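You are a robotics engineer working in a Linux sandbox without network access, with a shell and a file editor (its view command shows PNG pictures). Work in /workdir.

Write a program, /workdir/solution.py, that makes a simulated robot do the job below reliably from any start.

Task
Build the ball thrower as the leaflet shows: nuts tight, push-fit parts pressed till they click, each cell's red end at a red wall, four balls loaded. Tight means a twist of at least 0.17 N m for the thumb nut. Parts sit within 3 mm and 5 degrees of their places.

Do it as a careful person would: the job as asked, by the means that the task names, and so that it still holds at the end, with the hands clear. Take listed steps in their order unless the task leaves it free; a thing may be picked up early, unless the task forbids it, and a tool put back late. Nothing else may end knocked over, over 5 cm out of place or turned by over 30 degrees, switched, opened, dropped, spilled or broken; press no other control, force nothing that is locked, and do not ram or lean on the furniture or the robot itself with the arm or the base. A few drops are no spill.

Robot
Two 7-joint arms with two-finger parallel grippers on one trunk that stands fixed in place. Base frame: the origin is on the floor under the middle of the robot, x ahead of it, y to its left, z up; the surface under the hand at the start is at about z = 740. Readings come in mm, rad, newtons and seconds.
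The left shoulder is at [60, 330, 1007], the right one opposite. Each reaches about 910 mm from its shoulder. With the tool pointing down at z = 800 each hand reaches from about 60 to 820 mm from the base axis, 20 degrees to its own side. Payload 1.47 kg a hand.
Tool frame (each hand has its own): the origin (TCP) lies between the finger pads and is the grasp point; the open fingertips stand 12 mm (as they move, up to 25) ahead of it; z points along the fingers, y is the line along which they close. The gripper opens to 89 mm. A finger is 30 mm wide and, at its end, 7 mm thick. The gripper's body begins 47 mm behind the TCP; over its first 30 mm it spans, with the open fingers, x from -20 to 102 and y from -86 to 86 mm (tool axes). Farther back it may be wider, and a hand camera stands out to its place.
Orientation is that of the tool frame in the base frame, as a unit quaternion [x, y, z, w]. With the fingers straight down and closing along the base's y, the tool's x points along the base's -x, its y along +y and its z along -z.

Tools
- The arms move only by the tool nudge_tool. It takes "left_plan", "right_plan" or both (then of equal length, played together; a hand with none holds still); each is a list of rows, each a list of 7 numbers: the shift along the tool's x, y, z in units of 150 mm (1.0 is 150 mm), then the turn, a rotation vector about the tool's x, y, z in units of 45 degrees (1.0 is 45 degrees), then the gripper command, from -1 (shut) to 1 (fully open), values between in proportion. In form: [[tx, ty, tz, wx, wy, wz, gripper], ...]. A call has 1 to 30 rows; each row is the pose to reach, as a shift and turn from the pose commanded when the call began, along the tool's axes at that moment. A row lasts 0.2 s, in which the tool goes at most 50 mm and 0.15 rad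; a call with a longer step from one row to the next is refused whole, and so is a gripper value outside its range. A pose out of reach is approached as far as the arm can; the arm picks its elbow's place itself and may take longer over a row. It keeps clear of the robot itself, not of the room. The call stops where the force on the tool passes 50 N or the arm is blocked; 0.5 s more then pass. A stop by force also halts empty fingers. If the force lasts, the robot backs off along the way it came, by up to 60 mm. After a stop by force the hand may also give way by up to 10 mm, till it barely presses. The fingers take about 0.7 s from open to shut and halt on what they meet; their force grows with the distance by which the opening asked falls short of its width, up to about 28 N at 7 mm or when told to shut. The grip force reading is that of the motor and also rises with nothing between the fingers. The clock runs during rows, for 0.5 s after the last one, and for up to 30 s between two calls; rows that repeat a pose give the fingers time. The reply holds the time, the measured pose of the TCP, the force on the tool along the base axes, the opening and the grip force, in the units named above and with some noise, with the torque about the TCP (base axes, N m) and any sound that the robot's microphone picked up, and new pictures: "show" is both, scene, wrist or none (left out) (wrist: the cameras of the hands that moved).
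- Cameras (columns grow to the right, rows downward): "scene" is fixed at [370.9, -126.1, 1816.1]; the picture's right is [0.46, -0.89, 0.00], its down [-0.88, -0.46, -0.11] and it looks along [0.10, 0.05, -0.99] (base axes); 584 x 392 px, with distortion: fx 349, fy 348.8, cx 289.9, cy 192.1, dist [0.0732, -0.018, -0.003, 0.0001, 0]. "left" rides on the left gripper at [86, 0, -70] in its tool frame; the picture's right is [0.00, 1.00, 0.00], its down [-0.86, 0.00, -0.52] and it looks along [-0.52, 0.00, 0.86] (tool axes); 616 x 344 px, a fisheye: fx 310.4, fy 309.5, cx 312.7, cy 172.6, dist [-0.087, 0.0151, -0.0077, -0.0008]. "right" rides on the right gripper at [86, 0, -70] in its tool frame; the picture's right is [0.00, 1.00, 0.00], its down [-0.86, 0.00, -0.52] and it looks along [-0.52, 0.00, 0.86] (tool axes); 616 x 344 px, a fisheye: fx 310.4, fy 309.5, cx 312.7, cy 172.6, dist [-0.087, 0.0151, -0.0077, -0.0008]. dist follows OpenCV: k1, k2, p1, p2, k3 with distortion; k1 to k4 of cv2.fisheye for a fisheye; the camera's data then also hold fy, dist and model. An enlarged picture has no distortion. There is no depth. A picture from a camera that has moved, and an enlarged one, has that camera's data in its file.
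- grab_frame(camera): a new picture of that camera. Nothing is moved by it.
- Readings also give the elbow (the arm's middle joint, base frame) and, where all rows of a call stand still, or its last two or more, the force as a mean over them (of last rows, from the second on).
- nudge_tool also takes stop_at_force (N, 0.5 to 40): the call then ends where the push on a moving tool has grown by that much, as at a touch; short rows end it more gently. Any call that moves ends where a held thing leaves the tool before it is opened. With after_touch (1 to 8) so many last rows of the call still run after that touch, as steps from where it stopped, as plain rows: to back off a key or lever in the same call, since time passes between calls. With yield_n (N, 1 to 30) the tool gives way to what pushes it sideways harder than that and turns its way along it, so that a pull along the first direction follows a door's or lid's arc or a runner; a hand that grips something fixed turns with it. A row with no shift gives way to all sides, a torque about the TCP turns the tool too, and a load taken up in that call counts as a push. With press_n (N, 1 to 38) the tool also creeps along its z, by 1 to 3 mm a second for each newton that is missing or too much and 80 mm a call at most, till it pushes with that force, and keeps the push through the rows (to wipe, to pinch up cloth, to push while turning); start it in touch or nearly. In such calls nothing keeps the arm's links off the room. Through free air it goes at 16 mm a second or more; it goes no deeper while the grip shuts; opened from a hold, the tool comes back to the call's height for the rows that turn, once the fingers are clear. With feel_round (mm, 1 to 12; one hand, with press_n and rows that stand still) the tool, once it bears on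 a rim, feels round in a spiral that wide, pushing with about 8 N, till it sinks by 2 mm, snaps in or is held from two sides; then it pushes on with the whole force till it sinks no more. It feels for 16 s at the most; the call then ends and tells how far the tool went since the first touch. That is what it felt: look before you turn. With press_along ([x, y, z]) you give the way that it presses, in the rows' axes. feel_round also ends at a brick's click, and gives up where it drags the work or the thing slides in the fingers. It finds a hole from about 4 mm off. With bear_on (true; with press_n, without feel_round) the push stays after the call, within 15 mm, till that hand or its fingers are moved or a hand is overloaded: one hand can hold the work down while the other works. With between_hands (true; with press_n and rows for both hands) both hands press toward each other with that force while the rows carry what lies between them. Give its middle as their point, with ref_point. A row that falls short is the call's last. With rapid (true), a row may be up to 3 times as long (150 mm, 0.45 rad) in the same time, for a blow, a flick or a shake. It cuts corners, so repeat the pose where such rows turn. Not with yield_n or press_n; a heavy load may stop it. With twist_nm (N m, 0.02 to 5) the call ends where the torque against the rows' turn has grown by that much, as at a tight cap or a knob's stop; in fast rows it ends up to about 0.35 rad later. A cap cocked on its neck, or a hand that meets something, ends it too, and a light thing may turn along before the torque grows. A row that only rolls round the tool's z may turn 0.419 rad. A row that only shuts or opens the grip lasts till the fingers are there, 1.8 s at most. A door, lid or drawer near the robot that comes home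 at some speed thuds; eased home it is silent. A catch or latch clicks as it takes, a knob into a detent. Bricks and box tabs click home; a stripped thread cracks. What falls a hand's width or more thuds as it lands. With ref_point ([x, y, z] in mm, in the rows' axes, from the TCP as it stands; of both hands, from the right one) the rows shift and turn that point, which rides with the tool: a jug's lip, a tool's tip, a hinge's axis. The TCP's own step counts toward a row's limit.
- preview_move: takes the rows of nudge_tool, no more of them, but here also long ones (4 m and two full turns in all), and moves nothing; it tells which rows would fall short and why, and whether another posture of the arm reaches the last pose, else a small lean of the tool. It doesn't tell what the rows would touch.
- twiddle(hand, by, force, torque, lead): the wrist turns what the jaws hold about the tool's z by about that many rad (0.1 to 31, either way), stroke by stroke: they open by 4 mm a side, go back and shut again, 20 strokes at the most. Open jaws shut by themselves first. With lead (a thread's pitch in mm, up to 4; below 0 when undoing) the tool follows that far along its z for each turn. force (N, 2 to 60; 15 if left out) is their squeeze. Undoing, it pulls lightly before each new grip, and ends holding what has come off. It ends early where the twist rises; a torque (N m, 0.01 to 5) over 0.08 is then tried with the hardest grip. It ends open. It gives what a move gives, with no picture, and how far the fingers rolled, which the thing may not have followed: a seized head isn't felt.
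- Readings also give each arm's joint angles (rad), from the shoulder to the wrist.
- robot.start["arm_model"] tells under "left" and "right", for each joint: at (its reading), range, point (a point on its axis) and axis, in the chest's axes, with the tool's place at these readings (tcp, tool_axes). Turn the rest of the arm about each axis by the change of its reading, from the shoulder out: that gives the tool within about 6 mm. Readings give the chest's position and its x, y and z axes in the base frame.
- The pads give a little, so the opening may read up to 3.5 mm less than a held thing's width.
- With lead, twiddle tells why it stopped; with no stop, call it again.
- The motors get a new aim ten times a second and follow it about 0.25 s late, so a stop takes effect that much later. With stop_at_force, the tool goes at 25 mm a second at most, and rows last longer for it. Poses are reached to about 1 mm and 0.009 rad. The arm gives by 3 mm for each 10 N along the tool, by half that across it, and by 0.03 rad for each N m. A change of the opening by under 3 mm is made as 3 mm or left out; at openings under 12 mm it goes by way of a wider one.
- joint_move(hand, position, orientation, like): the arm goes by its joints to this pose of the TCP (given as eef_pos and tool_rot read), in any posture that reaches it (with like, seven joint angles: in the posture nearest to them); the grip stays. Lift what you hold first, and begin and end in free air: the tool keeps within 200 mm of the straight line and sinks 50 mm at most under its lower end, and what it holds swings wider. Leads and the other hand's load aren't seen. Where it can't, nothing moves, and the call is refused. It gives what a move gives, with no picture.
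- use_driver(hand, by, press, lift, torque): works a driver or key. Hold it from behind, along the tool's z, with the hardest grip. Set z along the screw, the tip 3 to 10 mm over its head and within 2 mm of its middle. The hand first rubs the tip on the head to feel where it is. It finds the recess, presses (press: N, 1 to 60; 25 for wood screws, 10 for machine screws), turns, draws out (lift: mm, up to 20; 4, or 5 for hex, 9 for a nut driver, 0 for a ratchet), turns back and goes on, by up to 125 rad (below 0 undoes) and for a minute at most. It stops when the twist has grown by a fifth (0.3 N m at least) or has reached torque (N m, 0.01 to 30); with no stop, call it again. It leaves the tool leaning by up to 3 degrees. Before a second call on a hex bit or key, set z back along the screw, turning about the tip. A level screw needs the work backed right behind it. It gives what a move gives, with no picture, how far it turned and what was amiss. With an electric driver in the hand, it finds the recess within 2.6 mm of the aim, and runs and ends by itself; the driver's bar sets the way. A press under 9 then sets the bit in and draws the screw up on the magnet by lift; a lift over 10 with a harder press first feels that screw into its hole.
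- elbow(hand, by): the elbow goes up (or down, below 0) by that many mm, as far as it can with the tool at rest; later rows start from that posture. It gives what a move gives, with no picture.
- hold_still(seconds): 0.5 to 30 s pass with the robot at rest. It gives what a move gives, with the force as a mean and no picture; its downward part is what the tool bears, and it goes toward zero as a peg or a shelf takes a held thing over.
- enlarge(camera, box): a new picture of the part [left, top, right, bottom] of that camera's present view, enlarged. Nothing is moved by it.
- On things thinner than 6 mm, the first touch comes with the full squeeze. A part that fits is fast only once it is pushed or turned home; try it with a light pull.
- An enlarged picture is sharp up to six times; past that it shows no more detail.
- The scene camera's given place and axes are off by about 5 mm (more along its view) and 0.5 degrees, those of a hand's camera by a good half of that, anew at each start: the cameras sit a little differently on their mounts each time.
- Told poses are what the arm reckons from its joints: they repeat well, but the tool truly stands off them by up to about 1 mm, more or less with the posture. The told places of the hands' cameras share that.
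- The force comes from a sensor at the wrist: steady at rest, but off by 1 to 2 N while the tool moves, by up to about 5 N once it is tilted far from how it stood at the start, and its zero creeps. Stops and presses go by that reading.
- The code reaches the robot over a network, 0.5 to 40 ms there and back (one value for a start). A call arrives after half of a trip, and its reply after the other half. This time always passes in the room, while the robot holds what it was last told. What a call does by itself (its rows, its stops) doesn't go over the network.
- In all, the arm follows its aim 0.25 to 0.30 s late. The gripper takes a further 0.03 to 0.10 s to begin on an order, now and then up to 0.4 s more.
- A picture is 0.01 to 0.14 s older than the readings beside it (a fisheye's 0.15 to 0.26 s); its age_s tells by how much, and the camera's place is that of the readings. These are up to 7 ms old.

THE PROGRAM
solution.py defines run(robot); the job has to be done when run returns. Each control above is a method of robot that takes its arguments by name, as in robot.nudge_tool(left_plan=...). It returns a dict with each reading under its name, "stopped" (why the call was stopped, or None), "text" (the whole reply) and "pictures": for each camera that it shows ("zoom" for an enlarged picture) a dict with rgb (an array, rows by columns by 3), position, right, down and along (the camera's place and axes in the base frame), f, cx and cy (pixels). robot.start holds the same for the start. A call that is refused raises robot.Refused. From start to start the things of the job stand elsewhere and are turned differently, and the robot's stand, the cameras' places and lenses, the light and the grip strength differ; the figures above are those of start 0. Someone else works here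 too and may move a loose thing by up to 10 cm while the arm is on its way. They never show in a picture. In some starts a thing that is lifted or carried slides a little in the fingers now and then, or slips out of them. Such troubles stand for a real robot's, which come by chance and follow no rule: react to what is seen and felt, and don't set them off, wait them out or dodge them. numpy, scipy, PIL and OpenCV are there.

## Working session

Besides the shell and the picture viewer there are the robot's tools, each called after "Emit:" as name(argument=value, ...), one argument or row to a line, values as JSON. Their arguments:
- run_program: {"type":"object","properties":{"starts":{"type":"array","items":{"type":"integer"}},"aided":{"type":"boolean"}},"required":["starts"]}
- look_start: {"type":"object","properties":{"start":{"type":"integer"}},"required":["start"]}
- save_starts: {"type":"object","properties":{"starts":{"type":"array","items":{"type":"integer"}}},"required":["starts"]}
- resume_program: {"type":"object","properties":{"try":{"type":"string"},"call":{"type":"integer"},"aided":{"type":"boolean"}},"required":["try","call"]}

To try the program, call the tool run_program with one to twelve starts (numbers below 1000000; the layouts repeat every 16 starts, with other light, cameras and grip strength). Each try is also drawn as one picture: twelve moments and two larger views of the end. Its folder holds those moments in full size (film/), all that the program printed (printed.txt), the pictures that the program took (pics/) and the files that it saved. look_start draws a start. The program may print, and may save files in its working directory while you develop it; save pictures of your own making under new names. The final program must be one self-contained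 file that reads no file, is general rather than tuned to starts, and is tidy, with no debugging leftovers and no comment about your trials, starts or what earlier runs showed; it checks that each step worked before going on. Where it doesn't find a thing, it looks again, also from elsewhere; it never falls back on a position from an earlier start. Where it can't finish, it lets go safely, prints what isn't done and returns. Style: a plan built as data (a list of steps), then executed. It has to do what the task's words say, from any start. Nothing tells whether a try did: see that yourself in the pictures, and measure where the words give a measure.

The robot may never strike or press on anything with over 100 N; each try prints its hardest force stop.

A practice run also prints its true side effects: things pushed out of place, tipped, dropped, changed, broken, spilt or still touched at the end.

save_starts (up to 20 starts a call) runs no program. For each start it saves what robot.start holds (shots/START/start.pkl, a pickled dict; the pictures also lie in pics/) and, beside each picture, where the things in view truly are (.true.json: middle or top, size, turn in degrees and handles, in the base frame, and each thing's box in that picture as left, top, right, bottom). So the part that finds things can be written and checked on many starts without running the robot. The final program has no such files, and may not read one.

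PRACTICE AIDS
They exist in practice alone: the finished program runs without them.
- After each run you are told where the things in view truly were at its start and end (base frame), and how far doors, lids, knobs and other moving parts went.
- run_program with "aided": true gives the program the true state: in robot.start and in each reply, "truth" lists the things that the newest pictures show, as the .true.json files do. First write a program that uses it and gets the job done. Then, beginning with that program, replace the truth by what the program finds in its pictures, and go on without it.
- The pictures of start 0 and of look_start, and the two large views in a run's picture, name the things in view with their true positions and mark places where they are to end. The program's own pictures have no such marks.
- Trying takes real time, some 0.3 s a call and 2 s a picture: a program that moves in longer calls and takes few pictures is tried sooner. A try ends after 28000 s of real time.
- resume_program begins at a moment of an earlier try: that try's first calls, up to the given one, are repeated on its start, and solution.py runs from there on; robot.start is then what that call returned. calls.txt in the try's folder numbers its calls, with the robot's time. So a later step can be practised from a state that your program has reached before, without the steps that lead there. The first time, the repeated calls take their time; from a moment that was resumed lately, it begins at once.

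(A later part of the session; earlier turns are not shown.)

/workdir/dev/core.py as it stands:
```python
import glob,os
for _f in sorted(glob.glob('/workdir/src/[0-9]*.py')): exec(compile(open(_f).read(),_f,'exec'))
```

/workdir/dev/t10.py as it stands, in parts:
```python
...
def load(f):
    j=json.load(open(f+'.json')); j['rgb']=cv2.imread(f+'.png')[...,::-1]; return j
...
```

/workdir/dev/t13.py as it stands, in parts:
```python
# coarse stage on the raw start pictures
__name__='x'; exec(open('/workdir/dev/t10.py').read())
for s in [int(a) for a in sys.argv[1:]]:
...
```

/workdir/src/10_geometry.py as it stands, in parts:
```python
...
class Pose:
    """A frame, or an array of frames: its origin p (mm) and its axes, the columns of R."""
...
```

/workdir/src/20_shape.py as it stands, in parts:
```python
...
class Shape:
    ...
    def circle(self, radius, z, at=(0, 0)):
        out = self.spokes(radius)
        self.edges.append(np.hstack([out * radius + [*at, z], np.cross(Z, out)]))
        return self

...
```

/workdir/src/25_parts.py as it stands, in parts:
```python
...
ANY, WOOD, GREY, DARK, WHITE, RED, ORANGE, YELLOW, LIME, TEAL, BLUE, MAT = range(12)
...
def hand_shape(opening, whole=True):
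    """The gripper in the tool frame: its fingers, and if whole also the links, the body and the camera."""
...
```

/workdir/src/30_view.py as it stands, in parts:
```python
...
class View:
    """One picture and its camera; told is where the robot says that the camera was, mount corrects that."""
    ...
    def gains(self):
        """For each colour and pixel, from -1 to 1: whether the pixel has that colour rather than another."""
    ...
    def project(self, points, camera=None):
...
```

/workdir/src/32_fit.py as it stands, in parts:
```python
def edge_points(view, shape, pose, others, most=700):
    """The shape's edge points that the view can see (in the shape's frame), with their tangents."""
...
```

Emit:
run_program(
  starts=[0,1,4,5,7,9,12,13,96,64],
)

```text
start 0: the program crashed; ended at 72 s after 78 calls; force stops 0; side effects: none; picture: runs/020_start0/film.png
truly, at the start (base frame, mm): thrower base middle [514.0, -47.0, 781.0], turned -88.0 degrees; clamp plate middle [554.0, -216.0, 760.0], turned 2.0 degrees; motor middle [514.0, 123.0, 781.0], turned -88.0 degrees; spacer middle [449.0, 121.0, 764.0], turned -88.0 degrees; motor middle [512.0, 183.0, 781.0], turned -88.0 degrees; spacer middle [447.0, 176.0, 764.0], turned -88.0 degrees; practice ball middle [589.0, 276.0, 768.0], turned -88.0 degrees; practice ball middle [591.0, 206.0, 768.0], turned -88.0 degrees; practice ball middle [659.0, 278.0, 768.0], turned -88.0 degrees; practice ball middle [661.0, 208.0, 768.0], turned -88.0 degrees; thumb nut middle [450.0, 242.0, 755.0], turned -88.0 degrees; flywheel middle [676.0, -287.0, 759.0], turned -88.0 degrees; lithium cell middle [469.0, -378.0, 757.0], turned -88.0 degrees; thumb nut middle [449.0, 302.0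, 755.0], turned -88.0 degrees; flywheel middle [679.0, -377.0, 759.0], turned -88.0 degrees; lithium cell middle [524.0, -377.0, 757.0], turned -88.0 degrees
truly, at the end (base frame, mm): thrower base middle [514.0, -47.0, 781.0], turned -88.0 degrees; clamp plate middle [554.0, -216.0, 760.0], turned 2.0 degrees; motor middle [514.0, 123.0, 781.0], turned -88.0 degrees; spacer middle [449.0, 121.0, 764.0], turned -88.0 degrees; motor middle [512.0, 183.0, 781.0], turned -88.0 degrees; spacer middle [447.0, 176.0, 764.0], turned -88.0 degrees; practice ball middle [589.0, 276.0, 768.0], turned -88.0 degrees; practice ball middle [591.0, 206.0, 768.0], turned -88.0 degrees; practice ball middle [659.0, 278.0, 768.0], turned -88.0 degrees; practice ball middle [661.0, 208.0, 768.0], turned -88.0 degrees; thumb nut middle [450.0, 242.0, 755.0], turned -88.0 degrees; flywheel middle [676.0, -287.0, 759.0], turned -88.0 degrees; lithium cell middle [469.0, -378.0, 757.0], turned -88.0 degrees; thumb nut middle [449.0, 302.0, 755.0], turned -88.0 degrees; flywheel middle [679.0, -377.0, 759.0], turned -88.0 degrees; lithium cell middle [524.0, -377.0, 757.0], turned -88.0 degrees
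Traceback (most recent call last):
  File "solution.py", line 1437, in run
    for t in b.bench.things: log(t.kind.name,t.state,t.flat,None if t.pose is None else (kit(b.bench,t.pose.p),t.pose.R[2],round(t.pose.heading-b.bench.base.pose.heading,1)))
                                                                                                                                                ^^^^^^^^^^^^^^^^^^^^^^^^^
AttributeError: 'NoneType' object has no attribute 'heading'

start 1: the program ran to its end; ended at 70 s after 65 calls; force stops 0; side effects: none; picture: runs/020_start1/film.png
truly, at the start (base frame, mm): thrower base middle [606.0, 25.0, 781.0], turned -90.0 degrees; clamp plate middle [642.0, -145.0, 760.0], turned 0.0 degrees; motor middle [610.0, 195.0, 781.0], turned -90.0 degrees; spacer middle [545.0, 195.0, 764.0], turned -90.0 degrees; motor middle [610.0, 255.0, 781.0], turned -90.0 degrees; spacer middle [545.0, 250.0, 764.0], turned -90.0 degrees; practice ball middle [689.0, 345.0, 768.0], turned -90.0 degrees; practice ball middle [690.0, 275.0, 768.0], turned -90.0 degrees; practice ball middle [759.0, 346.0, 768.0], turned -90.0 degrees; practice ball middle [760.0, 276.0, 768.0], turned -90.0 degrees; thumb nut middle [550.0, 315.0, 755.0], turned -90.0 degrees; flywheel middle [762.0, -219.0, 759.0], turned -90.0 degrees; lithium cell middle [552.0, -305.0, 757.0], turned -90.0 degrees; thumb nut middle [549.0, 375.0, 755.0], turned -90.0 degrees; flywheel middle [762.0, -309.0, 759.0], turned -90.0 degrees; lithium cell middle [607.0, -305.0, 757.0], turned -90.0 degrees
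truly, at the end (base frame, mm): thrower base middle [606.0, 25.0, 781.0], turned -90.0 degrees; clamp plate middle [642.0, -145.0, 760.0], turned 0.0 degrees; motor middle [610.0, 195.0, 781.0], turned -90.0 degrees; spacer middle [545.0, 195.0, 764.0], turned -90.0 degrees; motor middle [610.0, 255.0, 781.0], turned -90.0 degrees; spacer middle [545.0, 250.0, 764.0], turned -90.0 degrees; practice ball middle [689.0, 345.0, 768.0], turned -90.0 degrees; practice ball middle [690.0, 275.0, 768.0], turned -90.0 degrees; practice ball middle [759.0, 346.0, 768.0], turned -90.0 degrees; practice ball middle [760.0, 276.0, 768.0], turned -90.0 degrees; thumb nut middle [550.0, 315.0, 755.0], turned -90.0 degrees; flywheel middle [762.0, -219.0, 759.0], turned -90.0 degrees; lithium cell middle [552.0, -305.0, 757.0], turned -90.0 degrees; thumb nut middle [549.0, 375.0, 755.0], turned -90.0 degrees; flywheel middle [762.0, -309.0, 759.0], turned -90.0 degrees; lithium cell middle [607.0, -305.0, 757.0], turned -90.0 degrees

start 4: the program crashed; ended at 74 s after 73 calls; force stops 0; side effects: none; picture: runs/020_start4/film.png
truly, at the start (base frame, mm): thrower base middle [612.0, -89.0, 781.0], turned -86.0 degrees; clamp plate middle [658.0, -257.0, 760.0], turned 4.0 degrees; motor middle [606.0, 81.0, 781.0], turned -86.0 degrees; spacer middle [541.0, 76.0, 764.0], turned -86.0 degrees; motor middle [603.0, 140.0, 781.0], turned -86.0 degrees; spacer middle [538.0, 131.0, 764.0], turned -86.0 degrees; practice ball middle [677.0, 235.0, 768.0], turned -86.0 degrees; practice ball middle [681.0, 166.0, 768.0], turned -86.0 degrees; practice ball middle [747.0, 240.0, 768.0], turned -86.0 degrees; practice ball middle [751.0, 170.0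, 768.0], turned -86.0 degrees; thumb nut middle [539.0, 197.0, 755.0], turned -86.0 degrees; flywheel middle [782.0, -324.0, 759.0], turned -86.0 degrees; lithium cell middle [578.0, -422.0, 757.0], turned -86.0 degrees; thumb nut middle [535.0, 256.0, 755.0], turned -86.0 degrees; flywheel middle [788.0, -414.0, 759.0], turned -86.0 degrees; lithium cell middle [633.0, -419.0, 757.0], turned -86.0 degrees
truly, at the end (base frame, mm): thrower base middle [612.0, -89.0, 781.0], turned -86.0 degrees; clamp plate middle [658.0, -257.0, 760.0], turned 4.0 degrees; motor middle [606.0, 81.0, 781.0], turned -86.0 degrees; spacer middle [541.0, 76.0, 764.0], turned -86.0 degrees; motor middle [603.0, 140.0, 781.0], turned -86.0 degrees; spacer middle [538.0, 131.0, 764.0], turned -86.0 degrees; practice ball middle [677.0, 235.0, 768.0], turned -86.0 degrees; practice ball middle [681.0, 166.0, 768.0], turned -86.0 degrees; practice ball middle [747.0, 240.0, 768.0], turned -86.0 degrees; practice ball middle [751.0, 170.0, 768.0], turned -86.0 degrees; thumb nut middle [539.0, 197.0, 755.0], turned -86.0 degrees; flywheel middle [782.0, -324.0, 759.0], turned -86.0 degrees; lithium cell middle [578.0, -422.0, 757.0], turned -86.0 degrees; thumb nut middle [535.0, 256.0, 755.0], turned -86.0 degrees; flywheel middle [788.0, -414.0, 759.0], turned -86.0 degrees; lithium cell middle [633.0, -419.0, 757.0], turned -86.0 degrees
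Traceback (most recent call last):
  File "solution.py", line 1437, in run
    for t in b.bench.things: log(t.kind.name,t.state,t.flat,None if t.pose is None else (kit(b.bench,t.pose.p),t.pose.R[2],round(t.pose.heading-b.bench.base.pose.heading,1)))
                                                                                                                                                ^^^^^^^^^^^^^^^^^^^^^^^^^
AttributeError: 'NoneType' object has no attribute 'heading'

start 5: the program crashed; ended at 76 s after 71 calls; force stops 0; side effects: none; picture: runs/020_start5/film.png
truly, at the start (base frame, mm): thrower base middle [561.0, 156.0, 781.0], turned -89.0 degrees; clamp plate middle [600.0, -13.0, 760.0], turned 1.0 degrees; motor middle [562.0, 326.0, 781.0], turned -89.0 degrees; spacer middle [497.0, 324.0, 764.0], turned -89.0 degrees; motor middle [560.0, 386.0, 781.0], turned -89.0 degrees; spacer middle [495.0, 379.0, 764.0], turned -89.0 degrees; practice ball middle [638.0, 478.0, 768.0], turned -89.0 degrees; practice ball middle [640.0, 408.0, 768.0], turned -89.0 degrees; practice ball middle [708.0, 480.0, 768.0], turned -89.0 degrees; practice ball middle [710.0, 410.0, 768.0], turned -89.0 degrees; thumb nut middle [499.0, 444.0, 755.0], turned -89.0 degrees; flywheel middle [722.0, -85.0, 759.0], turned -89.0 degrees; lithium cell middle [515.0, -175.0, 757.0], turned -89.0 degrees; thumb nut middle [497.0, 504.0, 755.0], turned -89.0 degrees; flywheel middle [725.0, -175.0, 759.0], turned -89.0 degrees; lithium cell middle [570.0, -174.0, 757.0], turned -89.0 degrees
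truly, at the end (base frame, mm): thrower base middle [561.0, 156.0, 781.0], turned -89.0 degrees; clamp plate middle [600.0, -13.0, 760.0], turned 1.0 degrees; motor middle [562.0, 326.0, 781.0], turned -89.0 degrees; spacer middle [497.0, 324.0, 764.0], turned -89.0 degrees; motor middle [560.0, 386.0, 781.0], turned -89.0 degrees; spacer middle [495.0, 379.0, 764.0], turned -89.0 degrees; practice ball middle [638.0, 478.0, 768.0], turned -89.0 degrees; practice ball middle [640.0, 408.0, 768.0], turned -89.0 degrees; practice ball middle [708.0, 480.0, 768.0], turned -89.0 degrees; practice ball middle [710.0, 410.0, 768.0], turned -89.0 degrees; thumb nut middle [499.0, 444.0, 755.0], turned -89.0 degrees; flywheel middle [722.0, -85.0, 759.0], turned -89.0 degrees; lithium cell middle [515.0, -175.0, 757.0], turned -89.0 degrees; thumb nut middle [497.0, 504.0, 755.0], turned -89.0 degrees; flywheel middle [725.0, -175.0, 759.0], turned -89.0 degrees; lithium cell middle [570.0, -174.0, 757.0], turned -89.0 degrees
Traceback (most recent call last):
  File "solution.py", line 1437, in run
    for t in b.bench.things: log(t.kind.name,t.state,t.flat,None if t.pose is None else (kit(b.bench,t.pose.p),t.pose.R[2],round(t.pose.heading-b.bench.base.pose.heading,1)))
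                                                                                                                                                ^^^^^^^^^^^^^^^^^^^^^^^^^
AttributeError: 'NoneType' object has no attribute 'heading'

start 7: the program ran to its end; ended at 67 s after 65 calls; force stops 0; side effects: none; picture: runs/020_start7/film.png
truly, at the start (base frame, mm): thrower base middle [613.0, 21.0, 781.0], turned -94.0 degrees; clamp plate middle [637.0, -151.0, 760.0], turned -4.0 degrees; motor middle [628.0, 190.0, 781.0], turned -94.0 degrees; spacer middle [563.0, 195.0, 764.0], turned -94.0 degrees; motor middle [632.0, 250.0, 781.0], turned -94.0 degrees; spacer middle [567.0, 249.0, 764.0], turned -94.0 degrees; practice ball middle [717.0, 335.0, 768.0], turned -94.0 degrees; practice ball middle [713.0, 265.0, 768.0], turned -94.0 degrees; practice ball middle [787.0, 331.0, 768.0], turned -94.0 degrees; practice ball middle [783.0, 261.0, 768.0], turned -94.0 degrees; thumb nut middle [576.0, 314.0, 755.0], turned -94.0 degrees; flywheel middle [752.0, -233.0, 759.0], turned -94.0 degrees; lithium cell middle [537.0, -305.0, 757.0], turned -94.0 degrees; thumb nut middle [580.0, 374.0, 755.0], turned -94.0 degrees; flywheel middle [746.0, -323.0, 759.0], turned -94.0 degrees; lithium cell middle [592.0, -308.0, 757.0], turned -94.0 degrees
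truly, at the end (base frame, mm): thrower base middle [613.0, 21.0, 781.0], turned -94.0 degrees; clamp plate middle [637.0, -151.0, 760.0], turned -4.0 degrees; motor middle [628.0, 190.0, 781.0], turned -94.0 degrees; spacer middle [563.0, 195.0, 764.0], turned -94.0 degrees; motor middle [632.0, 250.0, 781.0], turned -94.0 degrees; spacer middle [567.0, 249.0, 764.0], turned -94.0 degrees; practice ball middle [717.0, 335.0, 768.0], turned -94.0 degrees; practice ball middle [713.0, 265.0, 768.0], turned -94.0 degrees; practice ball middle [787.0, 331.0, 768.0], turned -94.0 degrees; practice ball middle [783.0, 261.0, 768.0], turned -94.0 degrees; thumb nut middle [576.0, 314.0, 755.0], turned -94.0 degrees; flywheel middle [752.0, -233.0, 759.0], turned -94.0 degrees; lithium cell middle [537.0, -305.0, 757.0], turned -94.0 degrees; thumb nut middle [580.0, 374.0, 755.0], turned -94.0 degrees; flywheel middle [746.0, -323.0, 759.0], turned -94.0 degrees; lithium cell middle [592.0, -308.0, 757.0], turned -94.0 degrees

start 9: the program crashed; ended at 72 s after 67 calls; force stops 0; side effects: none; picture: runs/020_start9/film.png
truly, at the start (base frame, mm): thrower base middle [597.0, 17.0, 781.0], turned -84.0 degrees; clamp plate middle [649.0, -149.0, 760.0], turned 6.0 degrees; motor middle [585.0, 186.0, 781.0], turned -84.0 degrees; spacer middle [521.0, 180.0, 764.0], turned -84.0 degrees; motor middle [579.0, 246.0, 781.0], turned -84.0 degrees; spacer middle [515.0, 234.0, 764.0], turned -84.0 degrees; practice ball middle [650.0, 343.0, 768.0], turned -84.0 degrees; practice ball middle [657.0, 274.0, 768.0], turned -84.0 degrees; practice ball middle [720.0, 350.0, 768.0], turned -84.0 degrees; practice ball middle [727.0, 281.0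, 768.0], turned -84.0 degrees; thumb nut middle [514.0, 300.0, 755.0], turned -84.0 degrees; flywheel middle [776.0, -212.0, 759.0], turned -84.0 degrees; lithium cell middle [576.0, -317.0, 757.0], turned -84.0 degrees; thumb nut middle [508.0, 359.0, 755.0], turned -84.0 degrees; flywheel middle [785.0, -301.0, 759.0], turned -84.0 degrees; lithium cell middle [630.0, -312.0, 757.0], turned -84.0 degrees
truly, at the end (base frame, mm): thrower base middle [597.0, 17.0, 781.0], turned -84.0 degrees; clamp plate middle [649.0, -149.0, 760.0], turned 6.0 degrees; motor middle [585.0, 186.0, 781.0], turned -84.0 degrees; spacer middle [521.0, 180.0, 764.0], turned -84.0 degrees; motor middle [579.0, 246.0, 781.0], turned -84.0 degrees; spacer middle [515.0, 234.0, 764.0], turned -84.0 degrees; practice ball middle [650.0, 343.0, 768.0], turned -84.0 degrees; practice ball middle [657.0, 274.0, 768.0], turned -84.0 degrees; practice ball middle [720.0, 350.0, 768.0], turned -84.0 degrees; practice ball middle [727.0, 281.0, 768.0], turned -84.0 degrees; thumb nut middle [514.0, 300.0, 755.0], turned -84.0 degrees; flywheel middle [776.0, -212.0, 759.0], turned -84.0 degrees; lithium cell middle [576.0, -317.0, 757.0], turned -84.0 degrees; thumb nut middle [508.0, 359.0, 755.0], turned -84.0 degrees; flywheel middle [785.0, -301.0, 759.0], turned -84.0 degrees; lithium cell middle [630.0, -312.0, 757.0], turned -84.0 degrees
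Traceback (most recent call last):
  File "solution.py", line 1437, in run
    for t in b.bench.things: log(t.kind.name,t.state,t.flat,None if t.pose is None else (kit(b.bench,t.pose.p),t.pose.R[2],round(t.pose.heading-b.bench.base.pose.heading,1)))
                                                                                                                                                ^^^^^^^^^^^^^^^^^^^^^^^^^
AttributeError: 'NoneType' object has no attribute 'heading'

start 12: the program ran to its end; ended at 76 s after 70 calls; force stops 0; side effects: none; picture: runs/020_start12/film.png
truly, at the start (base frame, mm): thrower base middle [612.0, -86.0, 781.0], turned -92.0 degrees; clamp plate middle [641.0, -258.0, 760.0], turned -2.0 degrees; motor middle [623.0, 83.0, 781.0], turned -92.0 degrees; spacer middle [558.0, 86.0, 764.0], turned -92.0 degrees; motor middle [625.0, 143.0, 781.0], turned -92.0 degrees; spacer middle [560.0, 141.0, 764.0], turned -92.0 degrees; practice ball middle [708.0, 230.0, 768.0], turned -92.0 degrees; practice ball middle [706.0, 160.0, 768.0], turned -92.0 degrees; practice ball middle [778.0, 228.0, 768.0], turned -92.0 degrees; practice ball middle [776.0, 158.0, 768.0], turned -92.0 degrees; thumb nut middle [567.0, 205.0, 755.0], turned -92.0 degrees; flywheel middle [758.0, -337.0, 759.0], turned -92.0 degrees; lithium cell middle [545.0, -414.0, 757.0], turned -92.0 degrees; thumb nut middle [570.0, 265.0, 755.0], turned -92.0 degrees; flywheel middle [754.0, -427.0, 759.0], turned -92.0 degrees; lithium cell middle [600.0, -416.0, 757.0], turned -92.0 degrees
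truly, at the end (base frame, mm): thrower base middle [612.0, -86.0, 781.0], turned -92.0 degrees; clamp plate middle [641.0, -258.0, 760.0], turned -2.0 degrees; motor middle [623.0, 83.0, 781.0], turned -92.0 degrees; spacer middle [558.0, 86.0, 764.0], turned -92.0 degrees; motor middle [625.0, 143.0, 781.0], turned -92.0 degrees; spacer middle [560.0, 141.0, 764.0], turned -92.0 degrees; practice ball middle [708.0, 230.0, 768.0], turned -92.0 degrees; practice ball middle [706.0, 160.0, 768.0], turned -92.0 degrees; practice ball middle [778.0, 228.0, 768.0], turned -92.0 degrees; practice ball middle [776.0, 158.0, 768.0], turned -92.0 degrees; thumb nut middle [567.0, 205.0, 755.0], turned -92.0 degrees; flywheel middle [758.0, -337.0, 759.0], turned -92.0 degrees; lithium cell middle [545.0, -414.0, 757.0], turned -92.0 degrees; flywheel middle [754.0, -427.0, 759.0], turned -92.0 degrees; lithium cell middle [600.0, -416.0, 757.0], turned -92.0 degrees; ball chute middle [703.0, 85.0, 798.0], turned -92.0 degrees

start 13: the program crashed; ended at 74 s after 68 calls; force stops 0; side effects: none; picture: runs/020_start13/film.png
truly, at the start (base frame, mm): thrower base middle [652.0, 33.0, 781.0], turned -94.0 degrees; clamp plate middle [675.0, -139.0, 760.0], turned -4.0 degrees; motor middle [668.0, 202.0, 781.0], turned -94.0 degrees; spacer middle [603.0, 207.0, 764.0], turned -94.0 degrees; motor middle [672.0, 262.0, 781.0], turned -94.0 degrees; spacer middle [607.0, 262.0, 764.0], turned -94.0 degrees; practice ball middle [758.0, 347.0, 768.0], turned -94.0 degrees; practice ball middle [754.0, 277.0, 768.0], turned -94.0 degrees; practice ball middle [828.0, 342.0, 768.0], turned -94.0 degrees; practice ball middle [823.0, 272.0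, 768.0], turned -94.0 degrees; thumb nut middle [617.0, 326.0, 755.0], turned -94.0 degrees; flywheel middle [790.0, -222.0, 759.0], turned -94.0 degrees; lithium cell middle [574.0, -292.0, 757.0], turned -94.0 degrees; thumb nut middle [621.0, 386.0, 755.0], turned -94.0 degrees; flywheel middle [784.0, -312.0, 759.0], turned -94.0 degrees; lithium cell middle [629.0, -296.0, 757.0], turned -94.0 degrees
truly, at the end (base frame, mm): thrower base middle [652.0, 33.0, 781.0], turned -94.0 degrees; clamp plate middle [675.0, -139.0, 760.0], turned -4.0 degrees; motor middle [668.0, 202.0, 781.0], turned -94.0 degrees; spacer middle [603.0, 207.0, 764.0], turned -94.0 degrees; motor middle [672.0, 262.0, 781.0], turned -94.0 degrees; spacer middle [607.0, 262.0, 764.0], turned -94.0 degrees; practice ball middle [758.0, 347.0, 768.0], turned -94.0 degrees; practice ball middle [754.0, 277.0, 768.0], turned -94.0 degrees; practice ball middle [828.0, 342.0, 768.0], turned -94.0 degrees; practice ball middle [823.0, 272.0, 768.0], turned -94.0 degrees; thumb nut middle [617.0, 326.0, 755.0], turned -94.0 degrees; flywheel middle [790.0, -222.0, 759.0], turned -94.0 degrees; lithium cell middle [574.0, -292.0, 757.0], turned -94.0 degrees; thumb nut middle [621.0, 386.0, 755.0], turned -94.0 degrees; flywheel middle [784.0, -312.0, 759.0], turned -94.0 degrees; lithium cell middle [629.0, -296.0, 757.0], turned -94.0 degrees
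Traceback (most recent call last):
  File "solution.py", line 1437, in run
    for t in b.bench.things: log(t.kind.name,t.state,t.flat,None if t.pose is None else (kit(b.bench,t.pose.p),t.pose.R[2],round(t.pose.heading-b.bench.base.pose.heading,1)))
                                                                                                                                                ^^^^^^^^^^^^^^^^^^^^^^^^^
AttributeError: 'NoneType' object has no attribute 'heading'

start 96: the program crashed; ended at 74 s after 83 calls; force stops 0; side effects: none; picture: runs/020_start96/film.png
truly, at the start (base frame, mm): thrower base middle [514.0, -47.0, 781.0], turned -88.0 degrees; clamp plate middle [554.0, -216.0, 760.0], turned 2.0 degrees; motor middle [514.0, 123.0, 781.0], turned -88.0 degrees; spacer middle [449.0, 121.0, 764.0], turned -88.0 degrees; motor middle [512.0, 183.0, 781.0], turned -88.0 degrees; spacer middle [447.0, 176.0, 764.0], turned -88.0 degrees; practice ball middle [589.0, 276.0, 768.0], turned -88.0 degrees; practice ball middle [591.0, 206.0, 768.0], turned -88.0 degrees; practice ball middle [659.0, 278.0, 768.0], turned -88.0 degrees; practice ball middle [661.0, 208.0, 768.0], turned -88.0 degrees; thumb nut middle [450.0, 242.0, 755.0], turned -88.0 degrees; flywheel middle [676.0, -287.0, 759.0], turned -88.0 degrees; lithium cell middle [469.0, -378.0, 757.0], turned -88.0 degrees; thumb nut middle [449.0, 302.0, 755.0], turned -88.0 degrees; flywheel middle [679.0, -377.0, 759.0], turned -88.0 degrees; lithium cell middle [524.0, -377.0, 757.0], turned -88.0 degrees
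truly, at the end (base frame, mm): thrower base middle [514.0, -47.0, 781.0], turned -88.0 degrees; clamp plate middle [554.0, -216.0, 760.0], turned 2.0 degrees; motor middle [514.0, 123.0, 781.0], turned -88.0 degrees; spacer middle [449.0, 121.0, 764.0], turned -88.0 degrees; motor middle [512.0, 183.0, 781.0], turned -88.0 degrees; spacer middle [447.0, 176.0, 764.0], turned -88.0 degrees; practice ball middle [589.0, 276.0, 768.0], turned -88.0 degrees; practice ball middle [591.0, 206.0, 768.0], turned -88.0 degrees; practice ball middle [659.0, 278.0, 768.0], turned -88.0 degrees; practice ball middle [661.0, 208.0, 768.0], turned -88.0 degrees; thumb nut middle [450.0, 242.0, 755.0], turned -88.0 degrees; flywheel middle [676.0, -287.0, 759.0], turned -88.0 degrees; lithium cell middle [469.0, -378.0, 757.0], turned -88.0 degrees; thumb nut middle [449.0, 302.0, 755.0], turned -88.0 degrees; flywheel middle [679.0, -377.0, 759.0], turned -88.0 degrees; lithium cell middle [524.0, -377.0, 757.0], turned -88.0 degrees
Traceback (most recent call last):
  File "solution.py", line 1437, in run
    for t in b.bench.things: log(t.kind.name,t.state,t.flat,None if t.pose is None else (kit(b.bench,t.pose.p),t.pose.R[2],round(t.pose.heading-b.bench.base.pose.heading,1)))
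                                                                                                                                                ^^^^^^^^^^^^^^^^^^^^^^^^^
AttributeError: 'NoneType' object has no attribute 'heading'

start 64: the program crashed; ended at 69 s after 71 calls; force stops 0; side effects: none; picture: runs/020_start64/film.png
truly, at the start (base frame, mm): thrower base middle [514.0, -47.0, 781.0], turned -88.0 degrees; clamp plate middle [554.0, -216.0, 760.0], turned 2.0 degrees; motor middle [514.0, 123.0, 781.0], turned -88.0 degrees; spacer middle [449.0, 121.0, 764.0], turned -88.0 degrees; motor middle [512.0, 183.0, 781.0], turned -88.0 degrees; spacer middle [447.0, 176.0, 764.0], turned -88.0 degrees; practice ball middle [589.0, 276.0, 768.0], turned -88.0 degrees; practice ball middle [591.0, 206.0, 768.0], turned -88.0 degrees; practice ball middle [659.0, 278.0, 768.0], turned -88.0 degrees; practice ball middle [661.0, 208.0, 768.0], turned -88.0 degrees; thumb nut middle [450.0, 242.0, 755.0], turned -88.0 degrees; flywheel middle [676.0, -287.0, 759.0], turned -88.0 degrees; lithium cell middle [469.0, -378.0, 757.0], turned -88.0 degrees; thumb nut middle [449.0, 302.0, 755.0], turned -88.0 degrees; flywheel middle [679.0, -377.0, 759.0], turned -88.0 degrees; lithium cell middle [524.0, -377.0, 757.0], turned -88.0 degrees
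truly, at the end (base frame, mm): thrower base middle [514.0, -47.0, 781.0], turned -88.0 degrees; clamp plate middle [554.0, -216.0, 760.0], turned 2.0 degrees; motor middle [514.0, 123.0, 781.0], turned -88.0 degrees; spacer middle [449.0, 121.0, 764.0], turned -88.0 degrees; motor middle [512.0, 183.0, 781.0], turned -88.0 degrees; spacer middle [447.0, 176.0, 764.0], turned -88.0 degrees; practice ball middle [589.0, 276.0, 768.0], turned -88.0 degrees; practice ball middle [591.0, 206.0, 768.0], turned -88.0 degrees; practice ball middle [659.0, 278.0, 768.0], turned -88.0 degrees; practice ball middle [661.0, 208.0, 768.0], turned -88.0 degrees; thumb nut middle [450.0, 242.0, 755.0], turned -88.0 degrees; flywheel middle [676.0, -287.0, 759.0], turned -88.0 degrees; lithium cell middle [469.0, -378.0, 757.0], turned -88.0 degrees; thumb nut middle [449.0, 302.0, 755.0], turned -88.0 degrees; flywheel middle [679.0, -377.0, 759.0], turned -88.0 degrees; lithium cell middle [524.0, -377.0, 757.0], turned -88.0 degrees
Traceback (most recent call last):
  File "solution.py", line 1437, in run
    for t in b.bench.things: log(t.kind.name,t.state,t.flat,None if t.pose is None else (kit(b.bench,t.pose.p),t.pose.R[2],round(t.pose.heading-b.bench.base.pose.heading,1)))
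                                                                                                                                                ^^^^^^^^^^^^^^^^^^^^^^^^^
AttributeError: 'NoneType' object has no attribute 'heading'
```

```bash
cd /workdir && cut -c1-170 runs/020_start0/log.txt | grep -v joint_move | head -90; grep -h "identify base" runs/020_start{1,4,5}/log.txt | cut -c1-150 | head -24
```

```text
   #7 identify base at [450.81 -40.28 738.78] up [0. 0. 1.] sup 0.08 match 0.64 flat True sure False cpu 0.6
   #8 identify base at [472.34 -91.42 741.62] up [-0. -0.  1.] sup 0.09 match 0.59 flat True sure False cpu 0.6
   #9 identify base at [441.6  -15.48 740.51] up [-0.  0.  1.] sup 0.08 match 0.62 flat True sure False cpu 0.6
   #10 identify clamp plate at [ 566.43 -216.17  758.3 ] up [-0.  0.  1.] sup 0.66 match 0.78 flat True sure True cpu 0.4
   #11 identify feeder at [593.62 129.6  748.3 ] up [0. 0. 1.] sup 0.44 match 0.93 flat True sure True cpu 0.4
   #12 identify tube at [676.17  42.   748.57] up [ 0. -0.  1.] sup 0.73 match 0.82 flat True sure True cpu 0.3
   #13 identify ball at [591.74 205.09 767.01] up [-0. -0.  1.] sup 0.84 match 0.91 flat True sure True cpu 0.1
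   #14 identify ball at [589.36 274.61 767.4 ] up [ 0. -0.  1.] sup 0.94 match 0.93 flat True sure True cpu 0.1
   #15 identify ball at [661.79 207.01 767.06] up [0. 0. 1.] sup 0.90 match 0.92 flat True sure True cpu 0.1
   #16 identify ball at [659.3  276.56 767.51] up [ 0. -0.  1.] sup 0.97 match 0.92 flat True sure True cpu 0.1
   #17 identify motor at [513.77 122.03 748.84] up [ 0. -0.  1.] sup 0.57 match 0.78 flat True sure True cpu 0.3
   #18 identify knob at [795.67 -55.67 749.09] up [ 0. -0.  1.] sup 0.12 match 0.72 flat True sure False cpu 0.2
   #19 identify knob at [ 452.1  -219.09  742.38] up [-0.1   0.02  0.99] sup 0.25 match 0.81 flat False sure False cpu 0.2
   #20 identify knob at [ 452.75 -232.42  746.51] up [-0.05 -0.11  0.99] sup 0.27 match 0.86 flat False sure False cpu 0.1
   #21 identify spacer at [569.22  63.27 741.47] up [-0.  0.  1.] sup 0.20 match 0.86 flat True sure False cpu 0.2
   #22 identify spacer at [568.6    1.33 749.52] up [ 0.01 -0.06  1.  ] sup 0.29 match 0.69 flat False sure False cpu 0.2
   #23 identify spacer at [525.98  61.85 741.21] up [ 0. -0.  1.] sup 0.16 match 0.86 flat True sure False cpu 0.2
   #24 identify spacer at [588.43 -59.73 743.99] up [-0.  0.  1.] sup 0.12 match 0.54 flat True sure False cpu 0.2
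  #6 [8.3] looked round right eye [ 470.35    9.61 1063.83] missing ['base', 'flywheel', 'cell', 'control board', 'motor', 'servo', 'thumb nut', 'knob', 'spacer'] cpu 6.7
   #28 identify thumb nut at [450.09 241.15 747.41] up [ 0. -0.  1.] sup 0.74 match 0.97 flat True sure True cpu 0.2
   #29 identify thumb nut at [448.55 301.   747.47] up [-0. -0.  1.] sup 0.70 match 0.97 flat True sure True cpu 0.2
   #30 identify knob at [784.18 141.83 748.67] up [ 0. -0.  1.] sup 0.20 match 0.80 flat True sure False cpu 0.2
   #31 identify knob at [773.03 172.73 751.17] up [0. 0. 1.] sup 0.11 match 0.64 flat True sure False cpu 0.2
   #32 identify knob at [791.92  68.06 738.14] up [-0. -0.  1.] sup 0.14 match 0.62 flat True sure False cpu 0.2
   #33 identify spacer at [569.62  56.78 740.98] up [-0. -0.  1.] sup 0.07 match 0.89 flat True sure False cpu 0.2
   #34 identify spacer at [565.12   9.71 749.31] up [ 0. -0.  1.] sup 0.14 match 0.83 flat True sure False cpu 0.2
   #35 identify spacer at [531.99  55.53 740.32] up [ 0. -0.  1.] sup 0.09 match 0.85 flat True sure False cpu 0.2
   #36 identify spacer at [566.76   7.26 738.77] up [-0. -0.  1.] sup 0.15 match 0.86 flat True sure False cpu 0.2
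  #27 [19.9] looked round left eye [ 480.67  117.88 1070.31] missing ['base', 'flywheel', 'cell', 'control board', 'motor', 'servo', 'knob', 'spacer'] cpu 2.6 level 745.0
   #40 identify flywheel at [ 676.06 -288.06  748.13] up [ 0. -0.  1.] sup 0.53 match 0.77 flat True sure True cpu 0.2
   #41 identify flywheel at [ 678.63 -378.07  747.78] up [-0.  0.  1.] sup 0.54 match 0.76 flat True sure True cpu 0.3
   #42 identify cell at [ 523.26 -377.51  756.6 ] up [-1.  0. -0.] sup 0.76 match 0.93 flat True sure True cpu 0.4
   #43 identify cell at [ 468.14 -379.39  756.22] up [-1. -0.  0.] sup 0.76 match 0.93 flat True sure True cpu 0.4
   #44 identify servo at [ 465.89 -294.05  748.1 ] up [ 0. -0.  1.] sup 0.56 match 0.91 flat True sure True cpu 0.6
   #45 identify knob at [ 598.24 -300.25  747.76] up [-0.  0.  1.] sup 0.50 match 0.88 flat True sure True cpu 0.2
  #39 [27.8] looked round right eye [ 518.86 -195.49 1064.73] missing ['base', 'control board', 'motor', 'spacer'] cpu 2.8 level 745.0
   #48 identify base at [ 334.33 -265.35  740.67] up [-0. -0.  1.] sup 0.07 match 0.65 flat True sure False cpu 0.8
   #49 identify base at [ 333.68 -220.71  742.78] up [-0.  0.  1.] sup 0.10 match 0.70 flat True sure False cpu 0.8
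   #50 identify spacer at [ 540.03 -286.05  742.69] up [ 0.01 -0.01  1.  ] sup 0.35 match 0.79 flat True sure True cpu 0.2
   #51 identify spacer at [ 530.99 -290.15  744.79] up [ 0.02 -0.03  1.  ] sup 0.40 match 0.77 flat False sure True cpu 0.2
  #47 [33.5] looked round right eye [ 494.66 -274.84 1013.31] missing ['base', 'control board', 'motor', 'spacer'] cpu 2.4 level 745.0
   #54 identify base at [449.77 -29.99 743.02] up [0. 0. 1.] sup 0.07 match 0.69 flat True sure False cpu 0.9
   #55 identify base at [378.63 -15.68 741.3 ] up [-0. -0.  1.] sup 0.05 match 0.69 flat True sure False cpu 0.8
   #56 identify base at [474.55 -30.64 744.11] up [0. 0. 1.] sup 0.09 match 0.66 flat True sure False cpu 0.8
   #57 identify spacer at [565.82  54.06 754.84] up [-0.  0.  1.] sup 0.17 match 0.90 flat True sure False cpu 0.2
   #58 identify spacer at [524.49  58.18 745.59] up [-0. -0.  1.] sup 0.09 match 0.83 flat True sure False cpu 0.2
   #59 identify spacer at [589.74 -42.23 748.58] up [0.05 0.02 1.  ] sup 0.29 match 0.60 flat False sure False cpu 0.2
  #53 [39.0] looked round right eye [ 483.98  -30.33 1013.5 ] missing ['base', 'control board', 'motor', 'spacer'] cpu 3.7 level 745.0
   #64 identify base at [322.2  134.53 740.32] up [0. 0. 1.] sup 0.10 match 0.70 flat True sure False cpu 0.8
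   #65 identify base at [322.33 130.36 740.22] up [-0.  0.  1.] sup 0.11 match 0.70 flat True sure False cpu 0.8
   #66 identify spacer at [448.37 120.73 747.4 ] up [ 0. -0.  1.] sup 0.82 match 0.79 flat True sure True cpu 0.2
  #63 [49.5] looked round left eye [ 480.72  176.69 1018.04] missing ['base', 'control board', 'motor'] cpu 2.2 level 745.0
  #70 [58.6] looked round right eye [ 608.46 -212.09 1000.03] missing ['base', 'control board', 'motor'] cpu 0.2 level 745.0
   #73 identify base at [434.12 -35.82 740.6 ] up [ 0. -0.  1.] sup 0.08 match 0.63 flat True sure False cpu 0.8
  #72 [61.9] looked round right eye [584.55  18.09 999.73] missing ['base', 'control board', 'motor'] cpu 1.1 level 745.0
   #78 identify motor at [511.96 182.99 748.54] up [-0. -0.  1.] sup 0.54 match 0.87 flat True sure True cpu 0.3
  #77 [72.3] looked round left eye [ 594.9   123.91 1005.11] missing ['base', 'control board'] cpu 0.4 level 745.0
[(True, array([-0.11,  1.46, -3.57])), (True, array([ 1.65, -0.39,  1.13]))] [568.08 -46.34 745.  ] -88.51598525047302 [817.69 320.87]
base lost True None
   #7 identify base at [506.84  -8.7  738.89] up [-0. -0.  1.] sup 0.09 match 0.64 flat True sure False cpu 0.7
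   #8 identify base at [606.15  24.24 748.11] up [0. 0. 1.] sup 0.54 match 0.83 flat True sure True cpu 0.7
   #7 identify base at [613.85 -90.7  746.14] up [-0.  0.  1.] sup 0.11 match 0.60 flat True sure False cpu 0.7
   #8 identify base at [544.48 -58.71 741.65] up [-0.  0.  1.] sup 0.12 match 0.63 flat True sure False cpu 0.7
   #9 identify base at [580.57 -59.94 742.32] up [0. 0. 1.] sup 0.07 match 0.65 flat True sure False cpu 0.6
   #47 identify base at [526.01 -60.37 746.9 ] up [ 0. -0.  1.] sup 0.12 match 0.62 flat True sure False cpu 0.8
   #48 identify base at [493.44 -36.66 738.62] up [-0.  0.  1.] sup 0.07 match 0.63 flat True sure False cpu 0.9
   #49 identify base at [ 515.01 -100.06  741.87] up [-0. -0.  1.] sup 0.12 match 0.61 flat True sure False cpu 1.0
   #69 identify base at [572.24 -63.62 743.29] up [0. 0. 1.] sup 0.12 match 0.58 flat True sure False cpu 0.9
   #7 identify base at [528.15 153.2  740.92] up [-0. -0.  1.] sup 0.09 match 0.62 flat True sure False cpu 0.7
   #8 identify base at [513.42 128.51 745.98] up [0. 0. 1.] sup 0.10 match 0.63 flat True sure False cpu 0.7
   #9 identify base at [522.94 119.08 738.08] up [-0.  0.  1.] sup 0.12 match 0.64 flat True sure False cpu 0.6
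   #52 identify base at [471.26 160.57 742.01] up [-0. -0.  1.] sup 0.08 match 0.62 flat True sure False cpu 1.0
   #53 identify base at [469.88 161.72 744.77] up [-0. -0.  1.] sup 0.08 match 0.63 flat True sure False cpu 0.9
   #54 identify base at [468.53 151.57 742.52] up [-0.  0.  1.] sup 0.09 match 0.67 flat True sure False cpu 0.9
   #57 identify base at [364.39 392.99 741.92] up [-0.  0.  1.] sup 0.08 match 0.67 flat True sure False cpu 0.8
   #58 identify base at [437.24 187.34 743.11] up [ 0. -0.  1.] sup 0.10 match 0.65 flat True sure False cpu 0.8
   #67 identify base at [510.67 123.55 741.33] up [-0. -0.  1.] sup 0.09 match 0.61 flat True sure False cpu 0.8
   #68 identify base at [527.79 119.13 740.62] up [0. 0. 1.] sup 0.18 match 0.66 flat True sure False cpu 0.9
   #69 identify base at [527.72 120.29 746.71] up [ 0. -0.  1.] sup 0.17 match 0.67 flat True sure False cpu 0.9
```

```bash
cd /workdir && cat > dev/t14.py <<'E'
__name__='x'; exec(open('/workdir/dev/t10.py').read())
import glob,os
def getv(run,n):
    side,m,green,pose,w=pickle.load(open(f'/workdir/runs/{run}/v{n:03d}.pk','rb'))
    f=[g for g in glob.glob(f'/workdir/runs/{run}/pics/{n:03d}_*.json') if 'true' not in g][0][:-5]
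    v=View(load(f),Pose(m),green); v.n=n; v.fingers=(hand_shape(round(w),False),Pose(*pose)); return v
def wides(run): return [int(os.path.basename(f)[:3]) for f in sorted(glob.glob(f'/workdir/runs/{run}/pics/*t.png')) if not os.path.basename(f).startswith('000')]
def draw(v,things,occ=(),k=1):
    im=cv2.resize((255*(v.rgb/255.)**0.65).astype(np.uint8),None,fx=k,fy=k,interpolation=cv2.INTER_CUBIC)
    for (sh,po),col in zip(things,[(255,0,255),(0,255,255),(255,255,0)]*9):
        P,T=edge_points(v,sh,po,[t for t in things if t[1] is not po]+list(occ),3000)
        for q in v.project(po(P)): cv2.circle(im,tuple((((q+.5)*k-.5)*16).astype(int)),13,col,-1,cv2.LINE_AA,4)
    return im[::-1,::-1,::-1]
def gm(v,c): return np.repeat(((v.gains[c]+1)*127).astype(np.uint8)[...,None],3,2)[::-1,::-1]
E
python3 - <<'E'
exec(open('/workdir/dev/t14.py').read())
rows=[]
for run,k in (('020_start0',2),('020_start0',4),('020_start13',2),('020_start96',2)):
    v=getv(run,wides(run)[k]); rows.append(np.hstack([v.rgb[::-1,::-1,::-1],gm(v,WOOD if k==2 else RED),gm(v,DARK)]))
cv2.imwrite('/tmp/o.png',np.vstack(rows))
E
```

```text
(no output)
```

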